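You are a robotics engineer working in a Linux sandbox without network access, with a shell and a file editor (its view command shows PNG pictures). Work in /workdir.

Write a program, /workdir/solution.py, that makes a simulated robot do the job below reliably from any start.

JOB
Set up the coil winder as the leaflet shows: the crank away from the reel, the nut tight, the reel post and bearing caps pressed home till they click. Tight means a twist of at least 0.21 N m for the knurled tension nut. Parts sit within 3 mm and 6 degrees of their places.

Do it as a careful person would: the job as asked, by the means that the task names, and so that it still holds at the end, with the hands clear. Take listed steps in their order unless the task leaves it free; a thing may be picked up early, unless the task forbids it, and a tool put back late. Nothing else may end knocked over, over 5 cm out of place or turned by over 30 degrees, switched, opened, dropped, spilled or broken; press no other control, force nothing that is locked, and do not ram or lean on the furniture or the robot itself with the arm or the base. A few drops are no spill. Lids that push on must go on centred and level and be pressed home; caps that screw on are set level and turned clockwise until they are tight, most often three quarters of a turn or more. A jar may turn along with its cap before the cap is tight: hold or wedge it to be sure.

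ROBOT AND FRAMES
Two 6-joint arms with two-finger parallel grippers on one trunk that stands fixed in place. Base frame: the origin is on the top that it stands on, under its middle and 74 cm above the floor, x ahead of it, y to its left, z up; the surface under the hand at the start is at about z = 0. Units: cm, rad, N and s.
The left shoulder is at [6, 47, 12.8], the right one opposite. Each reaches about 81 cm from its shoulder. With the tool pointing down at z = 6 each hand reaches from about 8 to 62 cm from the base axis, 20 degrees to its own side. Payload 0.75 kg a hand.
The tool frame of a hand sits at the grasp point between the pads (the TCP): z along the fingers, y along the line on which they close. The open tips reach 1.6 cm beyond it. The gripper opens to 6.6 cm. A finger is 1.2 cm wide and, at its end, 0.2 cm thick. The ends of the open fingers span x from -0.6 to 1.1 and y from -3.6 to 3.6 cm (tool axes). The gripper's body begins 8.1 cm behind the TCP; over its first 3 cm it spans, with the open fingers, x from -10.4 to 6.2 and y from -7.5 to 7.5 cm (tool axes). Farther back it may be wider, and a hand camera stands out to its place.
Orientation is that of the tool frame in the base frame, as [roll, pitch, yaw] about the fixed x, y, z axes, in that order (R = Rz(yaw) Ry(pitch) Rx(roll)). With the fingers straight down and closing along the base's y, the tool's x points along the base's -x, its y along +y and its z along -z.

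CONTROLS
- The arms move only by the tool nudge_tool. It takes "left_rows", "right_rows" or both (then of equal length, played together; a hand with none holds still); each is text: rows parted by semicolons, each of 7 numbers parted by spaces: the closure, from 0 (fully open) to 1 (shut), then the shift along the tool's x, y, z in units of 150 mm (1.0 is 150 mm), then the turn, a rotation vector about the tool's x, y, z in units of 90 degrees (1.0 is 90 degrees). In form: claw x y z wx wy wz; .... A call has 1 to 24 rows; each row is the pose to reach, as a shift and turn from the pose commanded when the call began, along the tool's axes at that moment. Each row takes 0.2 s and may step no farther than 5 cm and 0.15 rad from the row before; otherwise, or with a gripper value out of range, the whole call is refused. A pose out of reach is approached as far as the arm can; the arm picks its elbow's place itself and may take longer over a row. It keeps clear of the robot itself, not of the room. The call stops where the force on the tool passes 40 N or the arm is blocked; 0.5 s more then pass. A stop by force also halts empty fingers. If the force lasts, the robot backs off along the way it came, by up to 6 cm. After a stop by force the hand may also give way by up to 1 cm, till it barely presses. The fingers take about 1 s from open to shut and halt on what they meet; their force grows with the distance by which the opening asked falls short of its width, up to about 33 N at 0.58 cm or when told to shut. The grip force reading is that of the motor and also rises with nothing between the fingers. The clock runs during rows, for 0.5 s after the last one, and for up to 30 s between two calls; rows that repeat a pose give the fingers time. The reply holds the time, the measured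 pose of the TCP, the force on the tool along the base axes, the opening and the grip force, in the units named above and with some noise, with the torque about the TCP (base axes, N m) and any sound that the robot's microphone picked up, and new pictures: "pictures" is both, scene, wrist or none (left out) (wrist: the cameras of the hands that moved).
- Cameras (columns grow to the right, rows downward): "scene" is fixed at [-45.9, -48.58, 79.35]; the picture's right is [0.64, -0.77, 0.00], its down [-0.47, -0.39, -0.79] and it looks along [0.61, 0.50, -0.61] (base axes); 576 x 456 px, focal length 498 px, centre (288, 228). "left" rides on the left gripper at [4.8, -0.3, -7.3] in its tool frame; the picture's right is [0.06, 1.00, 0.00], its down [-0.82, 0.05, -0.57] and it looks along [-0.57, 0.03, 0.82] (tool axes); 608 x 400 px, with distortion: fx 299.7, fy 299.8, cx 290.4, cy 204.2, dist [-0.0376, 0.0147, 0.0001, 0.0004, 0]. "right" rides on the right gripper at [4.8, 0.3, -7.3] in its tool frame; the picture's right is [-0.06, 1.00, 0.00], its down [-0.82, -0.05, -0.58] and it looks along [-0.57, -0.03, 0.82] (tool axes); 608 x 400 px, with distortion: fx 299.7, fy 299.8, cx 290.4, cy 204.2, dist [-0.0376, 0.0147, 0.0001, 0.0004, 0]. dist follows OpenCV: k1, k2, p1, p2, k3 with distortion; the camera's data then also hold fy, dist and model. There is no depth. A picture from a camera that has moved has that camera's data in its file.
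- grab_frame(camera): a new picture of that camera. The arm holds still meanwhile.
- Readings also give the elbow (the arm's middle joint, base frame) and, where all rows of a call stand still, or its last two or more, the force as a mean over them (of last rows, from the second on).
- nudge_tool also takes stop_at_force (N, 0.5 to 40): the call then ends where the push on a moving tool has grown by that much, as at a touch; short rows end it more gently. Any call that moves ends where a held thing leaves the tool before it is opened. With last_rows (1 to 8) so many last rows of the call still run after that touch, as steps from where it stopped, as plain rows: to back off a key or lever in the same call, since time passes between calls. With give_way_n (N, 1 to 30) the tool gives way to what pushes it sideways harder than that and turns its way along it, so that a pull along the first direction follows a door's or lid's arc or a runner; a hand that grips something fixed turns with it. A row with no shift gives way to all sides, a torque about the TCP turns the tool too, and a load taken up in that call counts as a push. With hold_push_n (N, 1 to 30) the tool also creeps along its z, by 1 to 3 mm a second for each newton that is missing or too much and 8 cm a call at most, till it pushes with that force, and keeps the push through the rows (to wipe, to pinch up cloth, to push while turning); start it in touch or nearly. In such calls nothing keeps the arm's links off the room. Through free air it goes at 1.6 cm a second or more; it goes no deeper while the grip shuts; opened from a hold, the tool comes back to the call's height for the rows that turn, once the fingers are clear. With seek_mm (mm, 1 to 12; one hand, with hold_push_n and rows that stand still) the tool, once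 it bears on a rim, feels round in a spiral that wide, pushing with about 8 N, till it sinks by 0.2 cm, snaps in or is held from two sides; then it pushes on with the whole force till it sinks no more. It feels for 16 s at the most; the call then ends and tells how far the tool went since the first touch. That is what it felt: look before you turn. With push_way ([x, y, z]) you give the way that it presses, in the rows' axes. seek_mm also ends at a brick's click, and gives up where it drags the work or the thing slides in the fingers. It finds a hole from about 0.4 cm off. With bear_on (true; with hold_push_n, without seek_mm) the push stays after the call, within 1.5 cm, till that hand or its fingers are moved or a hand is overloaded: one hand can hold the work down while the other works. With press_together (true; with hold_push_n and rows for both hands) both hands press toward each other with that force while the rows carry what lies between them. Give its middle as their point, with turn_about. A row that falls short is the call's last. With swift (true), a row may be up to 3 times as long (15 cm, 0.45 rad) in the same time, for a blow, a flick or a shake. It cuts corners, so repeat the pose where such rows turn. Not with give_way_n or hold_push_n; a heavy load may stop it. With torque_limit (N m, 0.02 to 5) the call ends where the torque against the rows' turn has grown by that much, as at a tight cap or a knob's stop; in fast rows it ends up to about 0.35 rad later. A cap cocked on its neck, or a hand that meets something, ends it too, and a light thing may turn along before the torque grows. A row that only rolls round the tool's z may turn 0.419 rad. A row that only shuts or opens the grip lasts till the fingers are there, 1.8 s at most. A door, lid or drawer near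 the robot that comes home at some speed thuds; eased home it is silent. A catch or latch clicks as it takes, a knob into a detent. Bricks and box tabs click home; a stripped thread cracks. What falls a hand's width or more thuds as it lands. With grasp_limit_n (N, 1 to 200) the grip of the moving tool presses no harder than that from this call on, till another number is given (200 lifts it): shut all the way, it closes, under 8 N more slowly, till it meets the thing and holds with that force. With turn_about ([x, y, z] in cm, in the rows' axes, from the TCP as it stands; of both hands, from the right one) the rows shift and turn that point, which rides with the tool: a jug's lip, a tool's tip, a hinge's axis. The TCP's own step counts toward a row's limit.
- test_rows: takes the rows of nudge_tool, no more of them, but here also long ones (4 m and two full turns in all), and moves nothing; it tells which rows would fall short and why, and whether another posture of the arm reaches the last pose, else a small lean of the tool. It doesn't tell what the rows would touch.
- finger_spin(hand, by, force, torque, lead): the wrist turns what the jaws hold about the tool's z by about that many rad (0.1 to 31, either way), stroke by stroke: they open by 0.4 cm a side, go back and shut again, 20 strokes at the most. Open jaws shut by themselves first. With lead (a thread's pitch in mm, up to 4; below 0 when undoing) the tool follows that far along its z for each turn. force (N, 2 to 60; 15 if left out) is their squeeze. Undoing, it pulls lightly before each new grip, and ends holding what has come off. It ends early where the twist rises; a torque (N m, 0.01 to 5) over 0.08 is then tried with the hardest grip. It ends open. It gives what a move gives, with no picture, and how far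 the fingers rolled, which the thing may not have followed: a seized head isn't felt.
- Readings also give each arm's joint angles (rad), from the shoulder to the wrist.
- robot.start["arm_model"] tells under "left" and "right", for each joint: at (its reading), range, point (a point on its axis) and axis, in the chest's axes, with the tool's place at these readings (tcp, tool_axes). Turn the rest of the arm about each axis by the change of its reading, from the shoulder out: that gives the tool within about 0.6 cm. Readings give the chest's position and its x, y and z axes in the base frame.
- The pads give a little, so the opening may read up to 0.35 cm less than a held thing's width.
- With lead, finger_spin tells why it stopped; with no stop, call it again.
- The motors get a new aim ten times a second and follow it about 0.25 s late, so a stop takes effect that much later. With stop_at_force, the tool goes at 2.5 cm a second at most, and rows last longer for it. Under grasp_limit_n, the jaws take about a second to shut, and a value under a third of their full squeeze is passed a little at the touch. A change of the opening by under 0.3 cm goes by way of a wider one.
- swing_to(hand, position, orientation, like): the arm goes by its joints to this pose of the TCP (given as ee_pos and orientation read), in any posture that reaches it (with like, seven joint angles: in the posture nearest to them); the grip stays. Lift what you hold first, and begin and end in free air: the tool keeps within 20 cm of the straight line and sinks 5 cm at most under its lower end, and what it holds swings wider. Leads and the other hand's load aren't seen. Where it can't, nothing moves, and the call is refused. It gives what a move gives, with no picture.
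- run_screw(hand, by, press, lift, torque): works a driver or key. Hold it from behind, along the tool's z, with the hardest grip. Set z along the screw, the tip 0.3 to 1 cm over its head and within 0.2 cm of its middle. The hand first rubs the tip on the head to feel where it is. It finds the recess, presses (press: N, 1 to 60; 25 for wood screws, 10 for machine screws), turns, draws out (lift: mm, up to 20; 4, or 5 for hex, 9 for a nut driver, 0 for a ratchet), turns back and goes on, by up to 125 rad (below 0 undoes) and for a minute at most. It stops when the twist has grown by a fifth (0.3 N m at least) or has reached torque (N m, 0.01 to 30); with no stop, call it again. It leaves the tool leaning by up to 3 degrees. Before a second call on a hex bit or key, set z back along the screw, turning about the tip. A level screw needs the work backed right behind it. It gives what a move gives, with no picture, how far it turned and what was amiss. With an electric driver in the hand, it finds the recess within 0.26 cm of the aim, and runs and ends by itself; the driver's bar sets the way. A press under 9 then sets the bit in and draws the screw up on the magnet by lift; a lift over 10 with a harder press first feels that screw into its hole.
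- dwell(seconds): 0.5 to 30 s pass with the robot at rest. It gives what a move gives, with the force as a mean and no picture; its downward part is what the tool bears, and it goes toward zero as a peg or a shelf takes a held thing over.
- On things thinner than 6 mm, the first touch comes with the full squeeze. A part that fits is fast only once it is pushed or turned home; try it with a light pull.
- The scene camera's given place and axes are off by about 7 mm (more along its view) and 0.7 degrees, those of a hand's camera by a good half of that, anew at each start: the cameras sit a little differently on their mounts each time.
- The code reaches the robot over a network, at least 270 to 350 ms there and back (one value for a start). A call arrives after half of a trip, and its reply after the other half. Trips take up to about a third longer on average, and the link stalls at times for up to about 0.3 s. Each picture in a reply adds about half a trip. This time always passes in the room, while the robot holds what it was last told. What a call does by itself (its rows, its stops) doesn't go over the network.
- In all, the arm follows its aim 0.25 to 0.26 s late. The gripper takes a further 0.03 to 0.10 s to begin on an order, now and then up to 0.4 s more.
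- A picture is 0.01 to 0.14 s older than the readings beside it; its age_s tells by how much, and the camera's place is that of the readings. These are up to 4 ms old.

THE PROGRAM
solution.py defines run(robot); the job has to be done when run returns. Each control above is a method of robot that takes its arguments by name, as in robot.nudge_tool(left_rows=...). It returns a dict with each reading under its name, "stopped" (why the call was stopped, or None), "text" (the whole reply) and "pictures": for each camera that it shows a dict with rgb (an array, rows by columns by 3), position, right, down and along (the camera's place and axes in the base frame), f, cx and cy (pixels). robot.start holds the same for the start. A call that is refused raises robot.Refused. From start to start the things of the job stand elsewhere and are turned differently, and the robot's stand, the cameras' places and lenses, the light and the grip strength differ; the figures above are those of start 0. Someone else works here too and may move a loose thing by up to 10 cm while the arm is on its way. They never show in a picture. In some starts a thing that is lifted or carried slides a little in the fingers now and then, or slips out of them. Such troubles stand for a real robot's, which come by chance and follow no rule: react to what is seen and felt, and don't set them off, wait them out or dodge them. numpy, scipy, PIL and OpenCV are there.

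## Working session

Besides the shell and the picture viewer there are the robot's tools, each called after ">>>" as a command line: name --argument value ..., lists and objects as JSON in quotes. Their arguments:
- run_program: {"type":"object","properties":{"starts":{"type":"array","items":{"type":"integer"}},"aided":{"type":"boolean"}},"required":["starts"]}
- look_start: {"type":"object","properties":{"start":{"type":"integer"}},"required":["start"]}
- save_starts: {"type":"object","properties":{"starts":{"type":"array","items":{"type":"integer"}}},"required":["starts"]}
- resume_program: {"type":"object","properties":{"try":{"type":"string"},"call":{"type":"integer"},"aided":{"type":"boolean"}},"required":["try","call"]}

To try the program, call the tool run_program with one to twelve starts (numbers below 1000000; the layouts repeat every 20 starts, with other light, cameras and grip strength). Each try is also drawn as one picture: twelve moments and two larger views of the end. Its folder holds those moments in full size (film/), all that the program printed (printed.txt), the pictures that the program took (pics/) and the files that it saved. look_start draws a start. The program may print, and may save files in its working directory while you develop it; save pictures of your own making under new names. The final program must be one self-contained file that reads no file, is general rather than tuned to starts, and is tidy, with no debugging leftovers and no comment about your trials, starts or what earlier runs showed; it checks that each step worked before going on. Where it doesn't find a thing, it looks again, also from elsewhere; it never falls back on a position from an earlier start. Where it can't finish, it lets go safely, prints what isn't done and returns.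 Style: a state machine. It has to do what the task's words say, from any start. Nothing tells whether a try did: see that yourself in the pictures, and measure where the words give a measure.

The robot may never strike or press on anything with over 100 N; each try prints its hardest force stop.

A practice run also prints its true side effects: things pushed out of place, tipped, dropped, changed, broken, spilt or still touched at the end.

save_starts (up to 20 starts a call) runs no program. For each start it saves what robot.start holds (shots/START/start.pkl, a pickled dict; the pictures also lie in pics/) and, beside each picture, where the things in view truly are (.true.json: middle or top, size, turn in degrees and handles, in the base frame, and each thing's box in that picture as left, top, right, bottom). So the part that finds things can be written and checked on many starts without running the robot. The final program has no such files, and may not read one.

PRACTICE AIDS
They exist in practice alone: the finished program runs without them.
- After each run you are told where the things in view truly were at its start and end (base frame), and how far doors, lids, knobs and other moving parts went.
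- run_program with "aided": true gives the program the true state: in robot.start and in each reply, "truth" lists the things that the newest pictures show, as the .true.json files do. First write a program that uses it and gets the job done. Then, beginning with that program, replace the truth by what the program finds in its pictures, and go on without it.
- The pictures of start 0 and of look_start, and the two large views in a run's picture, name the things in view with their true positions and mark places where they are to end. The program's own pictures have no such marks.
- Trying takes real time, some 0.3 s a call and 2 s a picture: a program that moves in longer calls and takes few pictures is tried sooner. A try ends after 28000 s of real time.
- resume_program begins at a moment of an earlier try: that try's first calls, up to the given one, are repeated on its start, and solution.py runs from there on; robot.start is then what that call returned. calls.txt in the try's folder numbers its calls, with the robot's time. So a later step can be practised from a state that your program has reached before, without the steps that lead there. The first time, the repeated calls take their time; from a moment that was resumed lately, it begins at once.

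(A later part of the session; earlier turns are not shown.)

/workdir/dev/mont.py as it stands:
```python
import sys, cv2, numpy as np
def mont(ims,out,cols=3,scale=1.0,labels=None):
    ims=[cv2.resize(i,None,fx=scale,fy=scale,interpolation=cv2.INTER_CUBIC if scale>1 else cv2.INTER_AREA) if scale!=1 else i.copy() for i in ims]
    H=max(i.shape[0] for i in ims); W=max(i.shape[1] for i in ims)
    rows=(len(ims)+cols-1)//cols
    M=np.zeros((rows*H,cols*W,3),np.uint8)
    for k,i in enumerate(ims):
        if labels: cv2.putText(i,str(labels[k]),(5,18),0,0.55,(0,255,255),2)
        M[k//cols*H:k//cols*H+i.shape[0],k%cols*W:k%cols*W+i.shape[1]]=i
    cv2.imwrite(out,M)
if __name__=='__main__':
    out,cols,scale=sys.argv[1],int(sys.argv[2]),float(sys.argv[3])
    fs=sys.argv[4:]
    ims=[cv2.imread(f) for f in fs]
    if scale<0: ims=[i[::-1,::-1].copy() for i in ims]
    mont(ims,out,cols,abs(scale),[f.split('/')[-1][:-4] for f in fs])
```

```bash
cd /workdir; grep -v " > \|twist" runs/017_start8/notes.txt | sed 's/  */ /g' | cut -c1-220 | head -190
```

```text
22 60s sightings right 8 8 [27.1 -2.7 2.4]
43 121s sightings left 8 8 [27.17 -1.98 2.4 ]
43 121s plate [27.15 -2.23 2.4 ] -0.36 [0.11 0.07 0.2 0.03 0.1 0.05]
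43 121s found bearing cap 0.91 [38.46 -7.76 0.9 ] 0.00 T[-1.6 3.58 0. ] y-146.0 t0
43 121s found blue collar 0.90 [17.98 35.67 0.6 ] 0.00 T[-2.76 1.26 0.01] y-166.0 t0
43 121s found guide pin 0.89 [14.77 14.56 2.3 ] 0.01 T[-2.75 1.4 -0. ] y-168.0 t0
43 121s found guide pin 0.89 [14.97 29.71 2.3 ] 0.00 T[-2.72 0.86 -0.01] y-57.0 t0
43 121s found crank mandrel 0.86 [ 33.06 -28.45 3. ] 90.00 T[ 0.44 -6.5 0.02] y-90.0 t8
43 121s found bearing cap 0.83 [ 46.16 -30.34 0.9 ] 0.00 T[0.45 3.36 0.01] y118.0 t0
43 121s found guide roller 0.80 [ 34.11 -47.56 1. ] 0.00 T[1.9 2.56 0.01] y-43.0 t0
43 121s found guide roller 0.79 [ 8.69 -7.72 1. ] 0.00 T[-0.89 1.16 0.01] y46.0 t0
43 121s found cork brake disc 0.78 [42.01 27.42 0.4 ] 0.00 T[-3.07 2.76 0.01] y179.0 t0
43 121s found winder upright 0.74 [22.73 25.19 3.9 ] 0.02 T[-2.29 2.15 0.01] y41.0 t0
43 121s found copper wire reel 0.71 [ 7.09 18.53 2. ] 0.01 T[-2.85 0.71 -0.02] y171.0 t0
43 121s found knurled tension nut 0.71 [24.04 34.4 0.7 ] 0.00 T[-3.45 2.01 0.01] y99.0 t0
43 121s found winder upright 0.73 [47.9 22.84 3.9 ] 0.00 T[-3.04 3.58 -0.03] y-90.0 t0
43 121s found reel post 0.64 [36.97 35.8 4.7 ] 0.03 T[-2.73 2.01 -0.02] y-145.0 t0
47 166s examined reel post 0.64 reel post 0.69 [36.96 35.8 4.71]
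47 166s == plan guide pin left -0.76 1.20 2.80 lean 0.01 0.00 True [31.57 1.34 0.8 ]
49 177s look 0.83 90 [-0.07 0.05 -0. 0. -0.01 0. ] T[-2.67 1.35 -0. ] y-168.0 t0
56 187s closed 1.06 32.60 [-0.34 1.16 -1.35 0.17 0.1 -0.41]
58 192s held 0.33 41 [ 0.44 0.3 0.31 -0.08 -0.46 -0.02] slid 0.88 54 [ 2.31 0.35 18.82 0.3 11.69 -0.05] T[-1.74 2.45 -8. ] y-158.0 t1 1.07
58 192s replan True -0.21 [31.57 1.34 0.8 ]
59 193s held 0.52 54 [-0.11 0.13 0.07 -0.09 -0.17 -0. ] slid 0.87 48 [ -3.15 0.12 -7.48 -0.4 -11.91 -0.02] T[-4.33 6.31 10.51] y-158.0 t12 1.07
59 193s replan True -0.34 [31.57 1.34 0.8 ]
60 195s held 0.83 49 [ 0.22 -0.01 -0.07 -0.24 -0.03 -0.03] slid 0.92 49 [ 0.48 -0. -1.06 -0.4 -0.42 -0.04] T[-2.84 3.02 2.74] y-158.0 t1 1.07
60 195s plate 1.00 52 [ 0.34 0.26 0. 0. -0. -0.03]
64 200s settled [ 0.18 0.11 -0.92 0.05 0.16 -0.05]
70 208s sunk -0.30 [ 0.67 -0.63 -3.03 -0.48 -0.27 0.19] [5.1, -10.7, 11.8] 0
71 209s pressed [ 1.04 -1.02 -3.06 -0.62 -0.49 0.1 ] [-2.2, 3.3, 6.6] 0
75 215s check 0.72 64 [ 0.19 0.08 -0.49 -0.07 0.14 0.06] T[-1.74 2.57 0. ] y-158.0 t0
75 215s == plan guide pin left 0.36 1.20 2.80 lean 10.00 10.00 True [31.53 -5.66 0.8 ]
76 220s look 0.85 90 [-0.35 -0.48 -0. 0. 0. -0. ] T[-2.37 1.34 -0.01] y-57.0 t0
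83 230s closed 1.07 32.80 [ 0.02 -0.19 -0.79 0.13 0.16 -0.4 ]
85 236s held 0.73 29 [-0.21 0.1 -0.16 0.34 0.88 0.06] slid 0.85 36 [-3.25 0.09 7.66 -0.18 -7.13 -0.07] T[-0.62 2.43 0.46] y-129.0 t0 1.07
85 236s plate 1.00 107 [-0.04 0.12 -0.01 0. -0. -0.02]
89 241s settled [-0.22 0.6 -2.47 -0.04 0.03 0.13]
93 246s sunk 0.00 [ 0.17 -0.18 0.02 -0.13 -0.07 -0.09] [0.9, -2.7, 10.9] 0
94 248s pressed [-0.52 1.14 -0.12 0.33 0.18 -0.17] [-1.4, 1.0, 4.5] 0
98 254s check 0.73 65 [-0.14 -0.07 0.02 0.05 0.21 -0.04] T[-1.3 2.57 0. ] y-129.0 t0
98 254s == plan guide roller right 1.97 3.20 4.80 lean 0.00 0.00 True [31.57 1.34 2.4 ]
101 268s look 0.79 98 [ 0.02 0.57 -0.01 0. -0. -0. ] T[1.88 1.98 0.02] y-43.0 t0
108 278s closed 3.00 32.10 [ 0.81 0.9 -1.02 0.38 0.02 0.1 ]
111 289s held 0.93 64 [-0.74 -0.01 0.75 0.11 -0.91 0. ] slid 0.93 66 [-0.86 0. 0.93 0.06 -1.08 0. ] T[-1.72 1.99 1.05] y159.0 t0 3.00
111 289s plate 0.91 94 [-0.28 0.2 -0.01 -0. -0. -0.07]
115 293s settled [-0.44 0.63 0.4 -0.17 0.11 -0.14]
124 305s sunk -0.07 [ 0.59 0.73 -0.68 0.29 -0.23 -0.46] [-1.3, -3.0, 11.9] 0
125 306s pressed [ 0.64 0.68 -0.66 0.26 -0.12 -0.46] [-5.7, -11.6, 6.0] 0
129 313s check 0.79 76 [ 0.19 0.24 -0.41 -0.67 0.74 0.02] T[-1.74 2.57 0. ] y159.0 t0
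129 313s == plan guide roller right 2.54 3.20 4.80 lean 0.00 0.00 True [31.53 -5.66 2.4 ]
131 324s look 0.77 95 [-0.12 0.65 -0.01 -0. -0. 0. ] T[-0.77 0.51 0.03] y46.0 t0
138 334s closed 0.00 25.60 [-0.45 -0.93 0.09 -0.17 -0.02 0.15]
138 334s lose guide roller [ 8.68 -7.65 1. ]
138 334s SETBACK pick the fingers did not close on the guide roller
146 362s has bearing cap 0.91 [38.46 -7.76 0.9 ] 0.00 T[-1.6 3.58 0. ] y-146.0 t0
146 362s has blue collar 0.90 [17.98 35.67 0.6 ] 0.00 T[-2.76 1.26 0.01] y-166.0 t0
146 362s has crank mandrel 0.86 [ 33.06 -28.45 3. ] 90.00 T[ 0.44 -6.5 0.02] y-90.0 t8
146 362s has bearing cap 0.83 [ 46.16 -30.34 0.9 ] 0.00 T[0.45 3.36 0.01] y118.0 t0
146 362s has cork brake disc 0.78 [42.01 27.42 0.4 ] 0.00 T[-3.07 2.76 0.01] y179.0 t0
146 362s has winder upright 0.74 [22.73 25.19 3.9 ] 0.02 T[-2.29 2.15 0.01] y41.0 t0
146 362s has copper wire reel 0.71 [ 7.09 18.53 2. ] 0.01 T[-2.85 0.71 -0.02] y171.0 t0
146 362s has knurled tension nut 0.71 [24.04 34.4 0.7 ] 0.00 T[-3.45 2.01 0.01] y99.0 t0
146 362s has winder upright 0.73 [47.9 22.84 3.9 ] 0.00 T[-3.04 3.58 -0.03] y-90.0 t0
146 362s has reel post 0.69 [36.96 35.8 4.71] 0.02 T[-2.56 1.97 -0.06] y-145.0 t0
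146 362s has guide roller 0.74 [10.91 -1.5 0.99] 0.00 T[-2.1 2.05 0.05] y41.0 t0
146 362s == plan guide roller right 3.13 3.20 4.80 lean 10.00 10.00 True [31.53 -5.66 2.4 ]
148 381s look 0.79 98 [ 0.27 0.63 -0. 0. -0. -0. ] T[-2.36 1.42 0.05] y41.0 t0
155 392s closed 3.01 33.10 [ 0.38 -1.04 -0.79 0.13 0.1 -0.2 ]
157 397s held 0.79 72 [-0.22 -0.05 0.75 0.18 -0.39 0.02] slid 0.80 74 [-0.27 -0.03 0.9 0.16 -0.36 0.01] T[-1.16 2.77 0.55] y65.0 t0 3.01
157 397s plate 0.98 58 [ 0.21 0.07 -0. 0. -0. -0.02]
161 402s settled [-0.27 0.58 -0.47 0.09 -0.13 0.09]
168 411s sunk -0.03 [ 0.62 -0.28 -0.34 0.16 -0.13 -0. ] [-1.0, -1.4, 8.8] 0
169 412s pressed [ 0.66 -0.13 -0.36 0.16 -0.13 -0. ] [4.5, 7.7, 10.4] 0
173 420s check 0.76 68 [ 0.67 0.01 -0.14 -0.03 0.75 -0.01] T[-0.3 2.57 0. ] y65.0 t0
178 445s foot [0.3, 0.32, 0.37, 0.34, 0.56, 0.56, 0.45, 0.33, 0.31] [-16.9, 8.6, 13.6, 28.0, 34.2, 36.5, 44.5, -19.8, -18.7] 98
178 445s == plan reel post left -1.19 1.20 2.80 lean 0.02 0.00 True [29.02 8.36 0.9 ]
179 452s look 0.78 208 [ 1.16 -0.38 0.01 0.02 0. 0. ] T[-3.62 2.38 0.79] y-145.0 t0
186 462s closed 1.11 32.90 [-0.78 -0.03 -1.34 -0.28 0.1 -0.28]
188 467s held 0.75 135 [ 0.39 0.6 0.04 -0.44 0.3 0.03] slid 0.76 135 [ 0.43 0.61 0.13 -0.45 0.38 0.03] T[-3.33 2.62 1.58] y-179.0 t0 1.11
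188 467s plate 1.00 67 [-0.03 0.03 0. 0. 0. 0.02]
192 471s settled [-0.26 -1.41 2.28 -0.21 -0.14 -0.02]
198 479s HEARD snap
198 479s sunk -0.12 [ 0.6 -0.64 -1.17 -0.25 -0.09 0.13] [1.3, -3.9, 13.7] 1
199 480s pressed [ 0.7 -0.95 -1.18 -0.25 -0.09 0.13] [-2.2, 4.0, 4.5] 1
199 480s pressed [ 0.7 -0.95 -1.18 -0.25 -0.09 0.13] [-2.2, 4.0, 4.5] 1
203 486s check 0.88 187 [ 0.1 -0.15 -1.28 0.42 0.12 -0.02] T[-2.17 2.41 0. ] y-179.0 t0
203 486s == plan cork brake disc left 1.15 4.40 6.00 lean 0.00 0.00 True [29.02 8.36 2.8 ]
204 492s look 0.91 125 [-0.3 0.54 -0.01 -0. -0. -0. ] T[-2.77 2.23 0.01] y179.0 t0
211 503s closed 4.07 33.00 [-0.48 -1.57 -0.32 -0.27 0.04 0.07]
213 511s held 0.88 104 [ 0.23 0.05 0.59 -0.1 -0.29 0.06] slid 0.88 104 [ 0.14 0.06 0.79 -0.14 -0.73 0.06] T[-2.25 2.25 0.78] y-60.0 t1 4.07
213 511s plate 1.00 84 [-0.02 0.27 0. 0. -0. 0.01]
217 515s settled [-0.5 -0.13 0.6 -0.05 -0.15 -0.03]
225 524s sunk 5.75 [ 0.73 -1.38 57.49 -0.2 -0.02 0.12] [0.7, -1.5, 4.1] 0
232 534s sunk 3.85 [ 0.12 -0.7 38.53 -0.04 0.03 0.13] [1.4, -2.2, 4.3] 0
241 548s sunk -0.07 [ 0.21 -0.48 -0.66 -0.24 -0.09 0.18] [-3.7, 4.7, 14.2] 0
242 550s pressed [ 0.25 -0.54 -0.79 -0.21 -0.14 0.01] [2.1, -4.1, 6.9] 0
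246 558s check 0.85 109 [-0.41 0.35 -0.87 -1.61 -1.1 0.04] T[-2.17 2.41 0. ] y-60.0 t0
246 558s == plan copper wire reel left -1.13 5.60 6.60 lean 0.01 0.00 True [29.02 8.36 3.6 ]
247 563s look 0.84 208 [-0.09 -0.46 -0.01 0.01 0. -0. ] T[-2.76 1.17 -0. ] y171.0 t0
254 573s closed 5.48 32.50 [ 1.32 0.18 -0.48 0.13 0.09 0.27]
256 578s held 0.76 161 [ 0.38 -0.01 -0.31 0.08 0.14 0.03] slid 0.77 163 [ 0.4 0.03 -0.36 0.02 0.17 0.03] T[-2.42 2.44 -0.17] y-160.0 t1 5.48
256 578s plate 0.99 85 [-0.13 -0.27 0. -0. -0. 0.01]
260 583s settled [-0.62 -0.66 0.65 0.08 0.17 -0.08]
277 604s sunk 0.01 [ 0.33 0.08 0.11 -0.11 -0.11 -0.06] [1.0, -4.3, 12.9] 0
278 606s pressed [ 0.42 0.1 0.2 -0.11 -0.11 -0.06] [-0.5, 1.5, 4.8] 0
282 613s check 0.87 196 [0.31 0.58 0.09 0.43 0.1 0.06] T[-2.17 2.41 0. ] y-161.0 t0
282 613s == plan blue collar left 1.90 3.20 4.80 lean 0.00 0.00 True [29.02 8.36 7.6 ]
283 618s look 0.76 82 [-0.31 0.03 -0.01 0. -0. -0. ] T[-2.45 1.23 0.01] y-166.0 t0
290 628s closed 2.96 33.60 [ 0.23 -0.06 -0.98 -0.18 0.3 -0.11]
292 634s held 0.89 58 [-0.41 0. 1.09 -0.22 -0.9 -0. ] slid 0.95 58 [-0.81 0.08 1.7 -0.23 -1.68 0. ] T[-2.06 2.85 1.34] y159.0 t0 2.96
292 634s plate 1.00 83 [-0.18 0.24 0. 0. 0. 0.01]
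296 638s settled [ 0.29 -0.25 -1.56 0.23 0.05 -0.03]
307 651s sunk -0.10 [ 0.26 -0.55 -0.98 -0.22 -0.09 0.09] [0.8, -1.8, 12.2] 0
308 653s pressed [ 0.28 -0.52 -0.89 -0.22 -0.09 0.09] [-4.5, 8.6, 4.0] 0
312 659s check 0.80 63 [-0.04 0.08 -0.79 -0.73 -0.38 0. ] T[-2.17 2.41 0. ] y159.0 t0
312 659s == plan knurled tension nut left -0.63 3.00 4.60 lean 0.00 0.00 True [29.02 8.36 9.5 ]
313 664s look 0.64 85 [ 0.02 -0.4 -0.01 0. 0. 0. ] T[-3.47 2.4 0.02] y99.0 t0
320 673s closed 2.79 33.40 [ 0.01 -0.36 -0.62 0.12 0.25 -0.09]
322 678s held 0.66 57 [ 0.33 -0.19 1. -0.11 0.19 0.01] slid 0.89 56 [-1.87 0.02 4.24 -0.16 -1.39 -0.01] T[-2.23 2.03 -0.06] y121.0 t0 2.78
322 678s replan True -0.16 [29.02 8.36 9.5 ]
323 680s held 0.88 56 [ 0.07 0.04 0.09 -0.17 0.27 -0.01] slid 0.95 56 [ 0.06 0.05 0.13 -0.14 0.33 -0. ] T[-2.84 3.64 3.61] y121.0 t1 2.78
323 680s plate 0.99 85 [-0.22 0.08 0. 0. 0. -0. ]
327 685s settled [-0.53 -0.51 0.2 -0.36 -0.09 -0.03]
333 692s sunk -0.26 [ 1.24 -1.39 -2.63 -0.32 -0.16 0.06] [4.2, -8.5, 11.5] 0
334 693s pressed [ 1.18 -1.44 -2.64 -0.35 -0.11 0.07] [1.0, -4.0, 6.7] 0
338 700s check 0.69 85 [ 0.32 -0.52 -1.44 0.61 0.14 -0.13] T[-2.17 2.41 1. ] y121.0 t0
346 723s stroke 2.75 [ 0.16 -4.4 2.13 0.9 -2.31 1.02] [0.31, 0.2, 0.04] T[-2.17 2.41 1.01] y-160.0 t0
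361 760s stroke 2.77 [ 2.27 -0.35 -0.16 -2.77 0.78 -0.03] [0.01, -0.1, 0.0] T[-2.17 2.41 1.03] y-89.0 t0
374 794s stroke 2.77 [-1.67 -5.43 1.41 -2.6 -8.31 3.1 ] [0.12, -0.16, -0.04] T[-2.17 2.41 1.04] y-16.0 t0
388 829s stroke 2.76 [-4.24 1.32 0.2 3.1 -6.99 -3.19] [0.15, 0.19, 0.04] T[-2.17 2.41 1.06] y56.0 t0
401 862s stroke 2.77 [-0.71 0.05 -1.84 1.07 0.17 3.51] [0.48, 0.08, 0.02] T[-2.17 2.41 1.07] y127.0 t0
426 914s stroke 2.88 [ 1.57 -7.09 4.21 -2.55 -5.24 1.87] [-0.01, 0.08, 0.01] T[-2.17 2.41 0.09] y180.0 t0
439 948s stroke 2.81 [ 1.12 -2.19 2.47 -0.33 -3.28 4.64] [0.39, 0.02, 0.01] T[-2.17 2.41 0.1 ] y-116.0 t0
453 984s HEARD pop
453 984s SETBACK tighten the left arm stopped: stopped in row 2 (left hand): the held thing left the tool; the commanded pose is now the measured one
462 1009s HEARD snap
465 1016s stroke 2.87 [ 1.66 -3.48 3.47 2.47 -1.1 -15.01] [-0.05, -0.08, 0.16] T[-2.17 2.41 2.13] y106.0 t0
477 1034s == plan winder upright left -1.12 1.60 3.20 lean 0.02 0.00 True [23.76 -1.21 0.8 ]
478 1041s look 0.91 172 [-0.02 -0.08 -0.01 -0. -0.01 -0.62] T[-2.27 2.23 0.02] y41.0 t0
485 1051s closed 1.52 33.00 [ 0.22 1.87 -2.06 0.48 -0.08 0.06]
487 1057s held 0.86 115 [-0.05 -0.23 0.25 0.21 -0.04 -0.19] slid 0.86 115 [-0.03 -0.23 0.29 0.21 -0.01 -0.19] T[-1.99 1.68 0.21] y90.0 t0 1.52
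487 1057s plate 0.98 109 [ 0.39 -0.1 0.01 0. 0. 0.02]
491 1062s settled [-0.03 -0.63 1.07 -0.07 0.02 -0.08]
497 1069s sunk 0.04 [-0.38 0.09 0.35 -0.18 0.05 0.06] [3.0, -6.5, 13.7] 0
498 1070s pressed [-0.32 -0.09 0.34 -0.17 -0.06 0.07] [-1.5, 7.0, 3.3] 0
502 1077s check 0.87 172 [ 0.25 -0.22 1.34 -0.1 -1.09 -0.06] T[-1.58 2.09 0. ] y90.0 t0
502 1077s == plan winder upright left 0.67 4.00 5.60 lean 20.00 20.00 True [ 23.69 -12.61 0.8 ]
503 1082s look 0.76 229 [-0.11 0.57 -0.01 -0. -0.01 0.14] T[-2.93 3.01 -0.02] y-90.0 t0
510 1093s closed 3.97 32.70 [ 0.35 0.41 1.08 -0.07 -0.11 0.06]
512 1100s held 0.47 178 [ 0.48 -0.02 0.68 0.08 1.2 -0.02] slid 0.84 179 [ 0.18 0.17 4.87 -0.33 -0.98 -0.34] T[-1.02 2.03 -3.74] y-90.0 t1 3.95
512 1100s replan True 0.71 [ 23.69 -12.61 0.8 ]
513 1102s held 0.85 179 [-0.1 0.04 -0.01 -0.13 -0.1 -0.21] slid 0.87 179 [-0.1 0.01 -0.03 -0.1 -0.11 -0.21] T[-1.64 3.18 0.61] y-90.0 t1 3.95
513 1102s plate 1.00 37 [ 0.37 0.07 0. -0. -0. -0. ]
517 1107s settled [1.67 0.29 0.93 0.05 0.16 0.11]
521 1112s sunk -0.01 [ 0.12 -2.22 -0.12 -0.92 -0.23 0.13] [-1.5, 4.0, 3.2] 0
522 1114s pressed [ 0.43 -2.84 -0.12 -0.69 -0.18 0.1 ] [1.5, -6.0, 13.2] 0
526 1121s check 0.88 192 [ 0.54 -0.27 -1.06 0.77 -0.21 -0.18] T[-0.87 2.08 0. ] y-90.0 t0
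526 1121s == plan crank mandrel right -0.81 2.00 3.60 lean 0.00 0.00 True [23.72 -6.91 7.7 ]
528 1130s look 0.78 128 [ 0.08 0.01 -0. -0. 0. -0.01] T[ 0.36 -6.51 0.02] y-90.0 t8
535 1140s closed 1.93 33.20 [-0.14 -0.75 0.11 -0.07 -0.03 0.13]
537 1145s held 0.72 104 [-0.16 0. -0.45 0.21 0.58 0.07] slid 0.77 104 [-0.16 0. -0.69 0.12 0.82 0.07] T[-1.6 -7.87 -0.55] y-90.0 t8 1.93
537 1145s plate 1.00 47 [ 0.37 0.37 -0. 0. 0. -0.01]
541 1150s settled [-0.37 -0.44 -0.36 -0.11 0.14 0.13]
546 1156s sunk 0.06 [ 0.35 1.49 0.58 0.16 -0.05 0.03] [-1.3, -4.2, 7.3] 0
547 1158s pressed [ 0.35 1.51 0.6 0.1 0.01 -0.03] [-1.2, -3.0, 5.1] 0
551 1165s check 0.65 122 [ 0.51 0.61 1.92 -1.39 -0.01 -0.02] T[-1.18 -5.41 0. ] y-90.0 t9
551 1165s == plan bearing cap right 0.03 4.80 6.40 lean 0.00 0.00 True [23.76 -1.21 7.8 ]
553 1173s look 0.73 116 [ 0.39 -0.46 -0.01 0. 0. 0.23] T[0.06 3.82 0.02] y118.0 t0
560 1184s closed 4.71 32.50 [-0.52 0.94 -0.86 0.18 0.02 0.12]
563 1193s held 0.65 82 [ 0.15 -0.17 1.31 0.29 0.62 -0.25] slid 0.95 40 [ 3.18 -0.02 -3.24 0.02 -5.1 0.26] T[-2.21 1.23 0.99] y-90.0 t0 4.71
563 1193s replan True 0.23 [23.76 -1.21 7.8 ]
564 1195s held 0.36 91 [ 0.49 -0.1 -2.1 -0.08 -1.66 0.14] slid 0.94 73 [ -5.78 -0.04 0.42 0.05 -16.64 0.21] T[-1.59 5.49 -5.96] y-90.0 t5 4.71
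564 1195s replan True 0.80 [23.76 -1.21 7.8 ]
566 1203s held 0.98 47 [ 0.02 0. -0.05 0.15 -0.06 -0.05] slid 0.95 74 [ 0.06 -0.02 -0.08 0.16 0.01 -0.02] T[-1.45 2.23 -2.04] y90.0 t22 4.71
566 1203s plate 1.00 63 [ 0.28 -0.18 0. -0. -0. -0.03]
570 1208s settled [ 0.29 -0.13 0.29 -0.23 0.04 0.18]
572 1210s sunk 0.54 [ 0.3 2.04 5.4 0.85 -0.39 -0.03] [-0.7, -3.5, 12.8] 0
581 1223s settled [ 0.47 0.38 -0.81 0.16 -0.17 -0.03]
583 1226s sunk 0.53 [ 0.64 1.47 5.3 0.79 -0.29 -0.22] [-1.4, -3.8, 10.2] 0
592 1238s settled [ 0.52 0.98 1.72 0.03 -0.09 0.01]
594 1241s sunk 0.49 [-0.02 1.2 4.94 0.59 0.02 -0.15] [1.1, 1.0, 10.5] 0
597 1246s sunk 0.51 [-0.09 2.37 5.13 1. -0.34 -0.31] [0.7, 1.9, 11.7] 0
600 1252s sunk 0.49 [ 0.03 2.17 4.93 1.23 -0.44 -0.08] [-3.6, -8.4, 14.5] 0
606 1262s held 0.95 73 [-0.02 -0.01 0.06 0.12 0.09 0.03] slid 0.99 71 [-0.03 -0.02 0.1 0.12 0.13 0.04] T[-1.17 2.04 -2.29] y91.0 t22 4.71
606 1262s plate 0.94 67 [ 0.17 0.11 -0. -0. -0. -0.02]
610 1267s settled [-0.14 -0.26 -0.12 0.23 0.01 -0.27]
612 1270s sunk 0.52 [-0.64 3.15 5.23 0.8 -0.12 0.23] [0.6, 0.1, 11.9] 0
620 1281s settled [ 1.01 0.09 0.5 0.26 -0.11 -0.16]
622 1284s sunk 0.51 [ 1.9 1.49 5.13 1.17 -0.12 -0.08] [-0.9, -3.4, 10.4] 0
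625 1289s sunk 0.49 [ 2.18 0.47 4.9 1.05 -0.43 -0.44] [4.0, 3.8, 13.2] 0
```

```bash
cd /workdir && awk '$1>=340 && $1<=478' runs/017_start8/notes.txt | sed 's/  */ /g' | cut -c1-150; awk '$1>600' runs/017_start8/notes.txt | grep -v " > \|settled" | sed 's/  */ /g' | cut -c1-200 | awk 'NR>12 && NR<75'; tail -2 runs/017_start8/notes.txt; ls -l --time-style=full-iso runs/017_start8/start.pkl runs/017_start8/notes.txt
```

```text
346 723s stroke 2.75 [ 0.16 -4.4 2.13 0.9 -2.31 1.02] [0.31, 0.2, 0.04] T[-2.17 2.41 1.01] y-160.0 t0
347 725s twist 31.02 [0.49, 0.0, 0.07] 2.75 None
348 726s twist 21.29 [0.03, 0.06, 0.05] 2.75 None
349 728s twist 24.34 [0.48, -0.03, 0.05] 2.75 None
350 729s twist 29.65 [0.11, 0.05, 0.08] 2.75 None
361 760s stroke 2.77 [ 2.27 -0.35 -0.16 -2.77 0.78 -0.03] [0.01, -0.1, 0.0] T[-2.17 2.41 1.03] y-89.0 t0
362 762s twist 32.78 [0.27, 0.06, 0.06] 2.77 None
363 763s twist 33.11 [0.16, -0.03, 0.06] 2.77 None
374 794s stroke 2.77 [-1.67 -5.43 1.41 -2.6 -8.31 3.1 ] [0.12, -0.16, -0.04] T[-2.17 2.41 1.04] y-16.0 t0
375 795s twist 19.45 [-0.12, 0.08, 0.06] 2.77 None
376 797s twist 26.60 [0.31, -0.02, 0.03] 2.77 None
377 798s twist 25.93 [0.37, 0.06, 0.05] 2.77 None
388 829s stroke 2.76 [-4.24 1.32 0.2 3.1 -6.99 -3.19] [0.15, 0.19, 0.04] T[-2.17 2.41 1.06] y56.0 t0
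389 830s twist 30.14 [0.36, -0.18, 0.0] 2.76 None
390 832s twist 28.31 [0.23, 0.02, 0.1] 2.76 None
401 862s stroke 2.77 [-0.71 0.05 -1.84 1.07 0.17 3.51] [0.48, 0.08, 0.02] T[-2.17 2.41 1.07] y127.0 t0
402 864s twist 15.84 [0.23, 0.19, 0.07] 2.77 None
403 866s twist 17.85 [0.2, 0.19, 0.06] 2.77 None
404 867s twist 20.29 [-0.21, -0.2, 0.02] 2.77 None
405 869s twist 25.12 [0.48, 0.01, 0.04] 2.77 None
406 870s twist 19.50 [-0.03, 0.02, 0.08] 2.77 None
407 872s twist 18.81 [-0.04, 0.02, 0.08] 2.77 None
408 873s twist 18.80 [-0.05, 0.04, 0.09] 2.77 None
409 874s twist 22.10 [0.04, 0.09, 0.07] 2.77 None
410 876s twist 16.72 [-0.05, 0.06, 0.09] 2.77 None
411 878s twist 19.82 [0.0, 0.1, 0.06] 2.77 None
412 879s twist 21.38 [-0.11, -0.04, 0.09] 2.77 None
413 881s twist 21.06 [0.05, 0.09, 0.07] 2.77 None
414 882s twist 22.98 [0.03, 0.09, 0.07] 2.77 None
415 884s twist 24.73 [0.06, 0.1, 0.07] 2.77 None
426 914s stroke 2.88 [ 1.57 -7.09 4.21 -2.55 -5.24 1.87] [-0.01, 0.08, 0.01] T[-2.17 2.41 0.09] y180.0 t0
427 916s twist 26.88 [0.14, 0.3, 0.12] 2.88 None
428 917s twist 32.75 [0.33, -0.11, 0.02] 2.88 None
439 948s stroke 2.81 [ 1.12 -2.19 2.47 -0.33 -3.28 4.64] [0.39, 0.02, 0.01] T[-2.17 2.41 0.1 ] y-116.0 t0
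440 950s twist 25.17 [0.31, 0.18, 0.1] 2.81 None
441 951s twist 21.72 [0.09, 0.08, 0.1] 2.81 None
442 952s twist 27.45 [0.41, -0.05, 0.01] 2.81 None
443 954s twist 25.00 [0.13, 0.17, 0.1] 2.81 None
453 984s HEARD pop
453 984s SETBACK tighten the left arm stopped: stopped in row 2 (left hand): the held thing left the tool; the commanded pose is now the measured one
453 984s > recover cpu 75
456 988s > choose cpu 75
456 988s > tighten cpu 75
462 1009s HEARD snap
465 1016s stroke 2.87 [ 1.66 -3.48 3.47 2.47 -1.1 -15.01] [-0.05, -0.08, 0.16] T[-2.17 2.41 2.13] y106.0 t0
466 1017s twist 2.97 [-0.07, -0.11, 0.22] 2.87 None
467 1019s twist 5.10 [-0.27, -0.12, 0.16] 2.87 None
468 1020s twist 3.81 [0.21, 0.2, 0.25] 2.87 None
469 1022s twist 1.98 [0.28, 0.2, 0.24] 2.87 None
470 1024s twist 3.82 [0.27, -0.03, 0.25] 2.87 None
471 1025s twist 2.97 [0.2, -0.03, 0.22] 2.87 None
472 1026s twist 3.97 [0.13, -0.04, 0.18] 2.87 None
473 1028s twist 1.98 [0.23, 0.0, 0.19] 2.87 None
474 1030s twist 0.99 [0.13, -0.01, 0.18] 2.87 None
477 1034s > advance cpu 75
477 1034s > choose cpu 75
477 1034s == plan winder upright left -1.12 1.60 3.20 lean 0.02 0.00 True [23.76 -1.21 0.8 ]
477 1034s > look cpu 76
478 1041s look 0.91 172 [-0.02 -0.08 -0.01 -0. -0.01 -0.62] T[-2.27 2.23 0.02] y41.0 t0
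478 1041s > pick cpu 76
668 1354s sunk 0.47 [ 1.73 2.09 4.69 0.74 -0.15 -0.07] [0.4, -0.8, 9.2] 0
671 1360s sunk 0.45 [ 1.54 2.38 4.49 0.97 -0.25 -0.29] [2.5, 3.8, 11.4] 0
674 1365s sunk 0.40 [ 1.34 2.19 3.99 0.85 -0.15 -0.19] [-1.0, -6.6, 17.3] 0
684 1380s sunk 1.22 [ 0.71 1.46 12.24 1.01 -0.03 -0.3 ] [0.9, 2.8, 12.6] 0
689 1388s SETBACK insert the bearing cap did not go into its seat
691 1392s held 0.89 74 [ 0.06 -0. -0.06 0.06 0.03 -0.07] slid 0.90 74 [ 0.06 -0. -0.09 0.05 -0.03 -0.09] T[-1.92 2.21 -2.34] y90.0 t21 4.71
691 1392s plate 1.00 66 [ 0.14 -0. -0. -0. -0. 0.01]
697 1400s sunk 0.54 [ 0.48 1.99 5.37 0.76 -0.28 -0.34] [1.5, 1.9, 13.3] 0
700 1405s sunk 0.50 [ 0.64 0.1 4.96 0.53 -0.22 -0.43] [-4.5, -9.4, 6.8] 0
703 1411s sunk 0.50 [ 0.3 1.39 4.98 1.16 -0.23 -0.44] [-5.2, -12.1, 12.4] 0
714 1427s sunk 0.53 [ 1.15 2.72 5.3 1.05 -0.12 -0.39] [0.1, 1.5, 13.1] 0
717 1432s sunk 0.48 [ 0.74 2.22 4.79 0.88 -0.12 -0.39] [0.3, 1.6, 11.8] 0
720 1438s sunk 0.50 [ 0.68 3.41 5. 1.39 -0.23 -0.45] [1.9, 2.4, 15.1] 0
731 1454s sunk 0.50 [ 0.28 2.43 5. 0.69 -0.33 -0.08] [-0.9, -0.8, 10.7] 0
734 1459s sunk 0.47 [ 0.17 2.13 4.7 0.52 -0.34 -0.25] [-1.6, -3.1, 10.0] 0
737 1465s sunk 0.43 [ 0.49 1.83 4.31 0.87 -0.23 0.07] [-2.3, -4.8, 16.8] 0
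743 1476s held 0.88 76 [ 0.08 -0.01 -0.07 0.07 0.08 0.05] slid 0.89 74 [ 0.09 -0.05 -0.1 0.05 0.09 0.06] T[-1.37 2.8 -1.7 ] y91.0 t20 4.71
743 1476s plate 0.96 67 [-0.03 -0.02 0. -0. 0. -0.02]
749 1483s sunk 0.53 [-0.51 2.75 5.26 0.81 -0.03 -0.08] [-0.8, -1.4, 12.1] 0
752 1488s sunk 0.50 [-0.61 3.15 4.96 0.81 -0.03 -0.08] [-1.9, -5.1, 11.0] 0
755 1494s sunk 0.52 [-0.33 5.42 5.17 1.72 -0.27 -0.19] [-1.3, -1.5, 15.4] 0
766 1510s sunk 0.49 [ 1.93 1.6 4.87 0.96 -0.03 -0.27] [1.6, 1.3, 12.4] 0
769 1515s sunk 0.46 [ 2.5 0.09 4.64 0.84 -0.25 -0.36] [1.0, -2.1, 8.6] 0
772 1520s sunk 0.42 [ 2.32 0.18 4.24 1.13 -0.41 -0.14] [-5.2, -12.9, 11.3] 0
783 1537s sunk 0.52 [-1.4 2.48 5.2 0.77 -0.14 0.2 ] [-1.3, 0.7, 12.9] 0
786 1542s sunk 0.49 [-1.3 2.17 4.89 0.76 -0.14 -0.15] [0.6, 2.4, 13.6] 0
789 1548s sunk 0.47 [-1.29 2.77 4.7 0.89 -0.25 0.15] [-1.9, -4.6, 19.6] 0
795 1558s held 0.87 76 [ 0.08 -0. -0.09 0.03 0.04 -0.04] slid 0.89 76 [ 0.08 -0. -0.14 0.04 -0.03 -0.04] T[-1.93 2.27 -1.92] y91.0 t20 4.71
795 1558s plate 1.00 68 [-0. 0.02 0. -0. 0. -0.02]
801 1566s sunk 0.52 [ 0.76 1.44 5.16 0.85 0.04 -0.3 ] [0.1, -1.1, 10.8] 0
804 1571s sunk 0.50 [ 0.86 1.55 4.97 0.86 0.09 -0.16] [-1.7, -6.8, 10.6] 0
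806 1576s sunk 0.49 [ 0.43 0.07 4.86 0.58 0.36 -0.28] [2.2, 2.9, 4.9] 0
818 1592s sunk 0.47 [ 1.02 3.08 4.75 0.48 -0.28 -0.26] [-0.4, -0.9, 11.3] 0
821 1598s sunk 0.50 [ 1.14 3.48 4.96 0.65 -0.23 -0.18] [-0.3, 0.1, 14.8] 0
824 1604s sunk 0.46 [ 1.26 3.27 4.56 1. -0.18 -0.23] [0.1, -3.8, 16.3] 0
835 1619s sunk 0.53 [-1.94 4.4 5.25 0.8 0.09 0.11] [1.1, 2.7, 11.8] 0
840 1627s SETBACK insert the bearing cap did not go into its seat
842 1631s held 0.87 75 [ 0.01 -0.01 -0.02 0.06 -0.03 0. ] slid 0.88 75 [ 0.02 -0.02 -0.03 0.07 -0.04 0.01] T[-1.23 2.95 -1.83] y91.0 t20 4.71
842 1631s plate 1.00 64 [ 0.22 -0.25 0. -0. 0. -0.02]
848 1639s sunk 0.50 [ 0.01 1.82 4.99 0.62 -0.06 -0.06] [1.5, 2.0, 12.6] 0
851 1644s sunk 0.47 [ 0.39 0.92 4.69 0.45 -0.06 -0.06] [0.8, 1.8, 12.2] 0
854 1650s sunk 0.41 [ 0.42 0.61 4.09 0.97 -0.12 0.14] [-1.0, -4.8, 18.2] 0
865 1666s sunk 0.54 [ 0.87 1.83 5.39 0.85 -0.17 -0.11] [0.9, -0.1, 11.5] 0
876 1681s sunk 0.49 [-0.29 1.85 4.91 0.6 -0.23 0.09] [1.2, 2.6, 12.1] 0
879 1687s sunk 0.50 [ 0.33 2.24 5.02 0.9 -0.28 0.35] [-1.2, -1.3, 11.3] 0
882 1692s sunk 0.44 [ 0.05 2.14 4.42 1.3 -0.32 0.32] [-3.2, -9.2, 15.4] 0
888 1703s held 0.94 47 [ 0.02 -0.01 -0.01 0.11 0.06 0.01] slid 0.99 75 [ -3.45 -0.01 -1.82 0.18 -13.17 -0.13] T[-1.72 2.54 -2.34] y90.0 t19 4.71
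888 1703s plate 1.00 67 [-0.06 -0.05 0. -0. -0. 0. ]
894 1710s sunk 0.52 [-0.96 2.41 5.16 0.7 -0.22 -0.44] [-0.1, 2.4, 11.4] 0
897 1715s sunk 0.50 [-0.77 2.2 4.96 0.63 -0.22 -0.66] [-0.2, -1.3, 12.7] 0
900 1721s sunk 0.48 [-0.6 3.9 4.79 1.39 -0.03 -0.48] [-1.1, -2.4, 14.4] 0
911 1737s sunk 0.44 [ 1.68 1.15 4.37 0.9 -0.33 -0.5 ] [1.3, -1.9, 12.4] 0
914 1742s sunk 0.47 [ 2.17 1.06 4.67 0.73 -0.22 -0.57] [-3.0, -10.4, 9.3] 0
917 1748s sunk 0.45 [ 2.19 1.55 4.48 1.02 -0.23 -0.58] [-3.1, -9.6, 17.4] 0
928 1764s sunk 0.47 [-1.13 2.54 4.73 0.84 -0.12 0.09] [0.4, 0.7, 11.7] 0
931 1769s sunk 0.45 [-1.42 2.33 4.53 1.06 -0.22 -0.07] [0.5, 1.3, 14.5] 0
934 1775s sunk 0.45 [-1.02 2.64 4.54 1.06 -0.11 0.09] [-7.5, -17.7, 14.1] 0
940 1785s held 0.87 76 [ 0.04 -0. -0.09 0.08 -0.07 0.05] slid 0.87 76 [ 0.04 -0.01 -0.12 0.08 -0.12 0.04] T[-1.29 2.04 -1.93] y90.0 t19 4.71
940 1785s plate 0.91 66 [ 0.13 0.03 0. -0. -0. -0.02]
946 1793s sunk 0.53 [ 0.8 2.84 5.29 1.04 -0.19 -0.17] [0.9, 2.0, 12.4] 0
949 1798s sunk 0.47 [ 0.68 1.55 4.68 0.92 -0.03 -0.39] [0.5, -0.3, 8.1] 0
952 1804s sunk 0.48 [ 1.11 3.15 4.81 1.1 0.07 -0.18] [-3.0, -9.8, 11.7] 0
1428 2549s > recover cpu 91
1428 2549s > finish cpu 91
-rw-r--r-- 1 agent agent   40846 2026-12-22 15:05:50.352090963 +0000 runs/017_start8/notes.txt
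-rw-r--r-- 1 agent agent 2254118 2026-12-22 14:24:49.545412281 +0000 runs/017_start8/start.pkl
```

```bash
cd /workdir && D=runs/017_start8/dbg; python3 dev/mont.py v/m.jpg 3 0.5 $D/0058* $D/0060* $D/0322* $D/0563* $D/0564* $D/0566* $D/0178*
```

```text
(no output)
```

View /workdir/v/m.jpg

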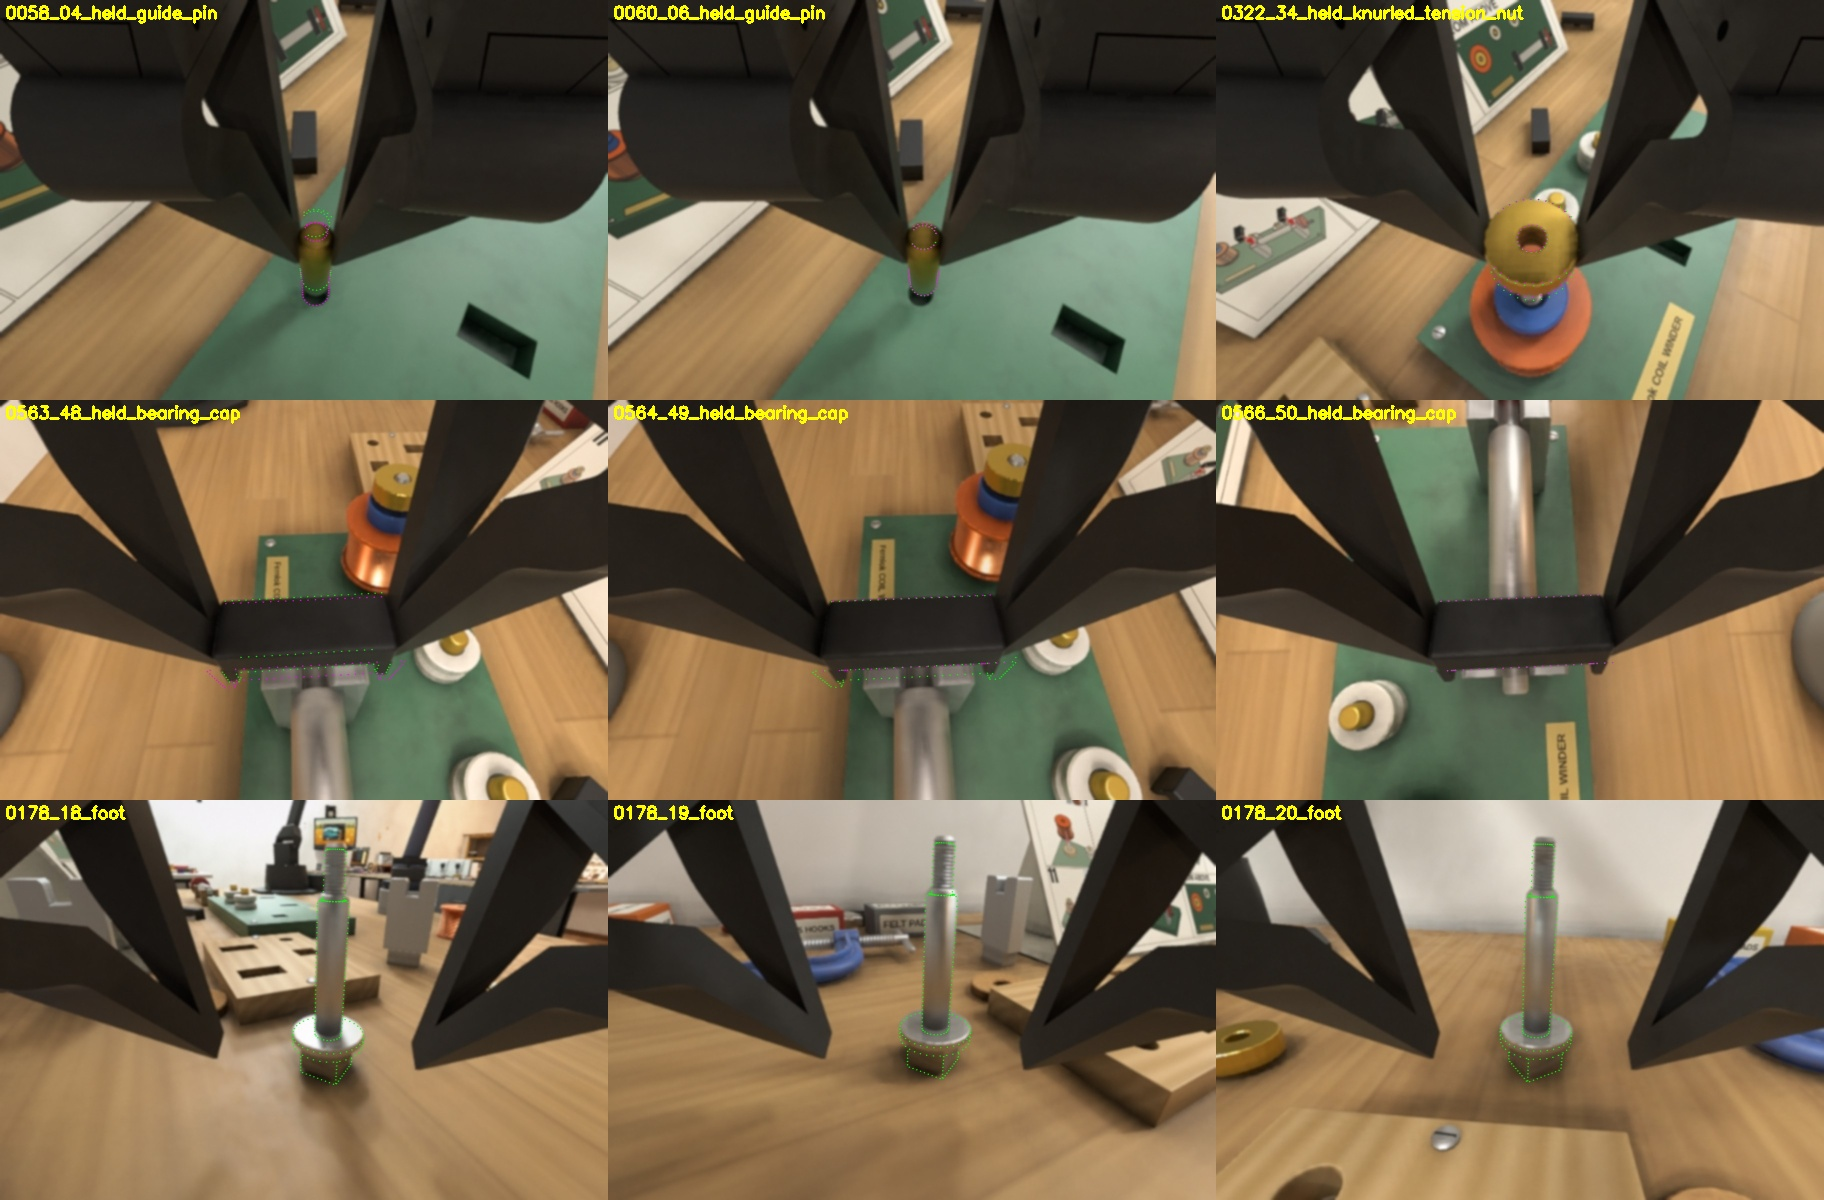

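```bash
cd /workdir && cat > dev/timing.py <<'EOF'
import glob,os,sys,time
for d in sorted(glob.glob('/workdir/runs/'+sys.argv[1])):
    T={int(l.split()[0]):float(l.split()[1]) for l in open(d+'/calls.txt')}
    F=sorted(glob.glob(d+'/dbg/*')); t0=os.path.getmtime(F[0])
    print(d,time.strftime('%H:%M:%S',time.gmtime(t0)),' '.join(f"{os.path.basename(f)[:4]}:{T.get(int(os.path.basename(f)[:4]),0):.0f}/{os.path.getmtime(f)-t0:.0f}" for f in F[::4]+F[-1:]))
EOF
python3 dev/timing.py '017*'; python3 dev/timing.py '013*'; ls -l --time-style=full-iso runs/006*/log.pkl | cut -c30-; nproc; ps aux | head -20 | cut -c1-200
```

```text
/workdir/runs/017_start8 14:26:47 0047:166/0 0058:192/12 0076:220/29 0111:289/62 0157:397/122 0178:445/149 0204:492/176 0256:578/224 0312:659/275 0338:700/302 0503:1082/715 0528:1130/764 0563:1193/828 0645:1320/987 0842:1631/1319 1039:1942/1603 1190:2179/1897 1349:2429/2203 1396:2503/2292
/workdir/runs/013_start7 13:33:21 0023:75/0 0052:121/26 0093:196/67 0124:250/99 0170:333/146 0194:375/171 0223:419/199 0259:469/230 0281:509/251 0312:555/277 0328:578/290
/workdir/runs/013_start8 13:33:20 0023:74/0 0058:129/30 0099:192/64 0123:240/93 0154:290/120 0191:347/154 0213:384/177 0241:434/204 0276:491/236 0301:539/264 0333:594/293
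6877 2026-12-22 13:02:58.929719207 +0000 runs/006_start20/log.pkl
6274 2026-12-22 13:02:43.579820982 +0000 runs/006_start22/log.pkl
9241 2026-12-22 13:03:02.159821661 +0000 runs/006_start25/log.pkl
6425 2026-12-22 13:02:56.083821439 +0000 runs/006_start30/log.pkl
5395 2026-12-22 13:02:46.655821095 +0000 runs/006_start33/log.pkl
8620 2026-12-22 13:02:41.975820924 +0000 runs/006_start37/log.pkl
4329 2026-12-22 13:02:54.671821388 +0000 runs/006_start39/log.pkl
3290 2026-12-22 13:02:58.983821545 +0000 runs/006_start8/log.pkl
2
USER       PID %CPU %MEM    VSZ   RSS TTY      STAT START   TIME COMMAND
root         1  0.3  0.3  65680 13420 ?        S<Ll 12:47   0:32 /process_api --firecracker-init --addr 0.0.0.0:2024 --max-ws-buffer-size 32768 --block-local-connections --log-vsock-port 5002 --contro
root         2  0.0  0.0      0     0 ?        S    12:47   0:00 [kthreadd]
root         3  0.0  0.0      0     0 ?        S    12:47   0:00 [pool_workqueue_release]
root         4  0.0  0.0      0     0 ?        I<   12:47   0:00 [kworker/R-rcu_gp]
root         5  0.0  0.0      0     0 ?        I<   12:47   0:00 [kworker/R-sync_wq]
root         6  0.0  0.0      0     0 ?        I<   12:47   0:00 [kworker/R-kvfree_rcu_reclaim]
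root         7  0.0  0.0      0     0 ?        I<   12:47   0:00 [kworker/R-slub_flushwq]
root         8  0.0  0.0      0     0 ?        I<   12:47   0:00 [kworker/R-netns]
root        10  0.0  0.0      0     0 ?        I<   12:47   0:00 [kworker/0:0H-kblockd]
root        13  0.0  0.0      0     0 ?        I<   12:47   0:00 [kworker/R-mm_percpu_wq]
root        14  0.0  0.0      0     0 ?        S    12:47   0:00 [ksoftirqd/0]
root        15  0.0  0.0      0     0 ?        I    12:47   0:01 [rcu_preempt]
root        16  0.0  0.0      0     0 ?        S    12:47   0:00 [rcu_exp_par_gp_kthread_worker/0]
root        17  0.0  0.0      0     0 ?        S    12:47   0:00 [rcu_exp_gp_kthread_worker]
root        18  0.0  0.0      0     0 ?        S    12:47   0:00 [migration/0]
root        19  0.0  0.0      0     0 ?        I<   12:47   0:00 [kworker/R-vmap_drain]
root        20  0.0  0.0      0     0 ?        I<   12:47   0:00 [kworker/R-vmap_drain_helpers]
root        21  0.0  0.0      0     0 ?        S    12:47   0:00 [cpuhp/0]
root        22  0.0  0.0      0     0 ?        S    12:47   0:00 [cpuhp/1]
```

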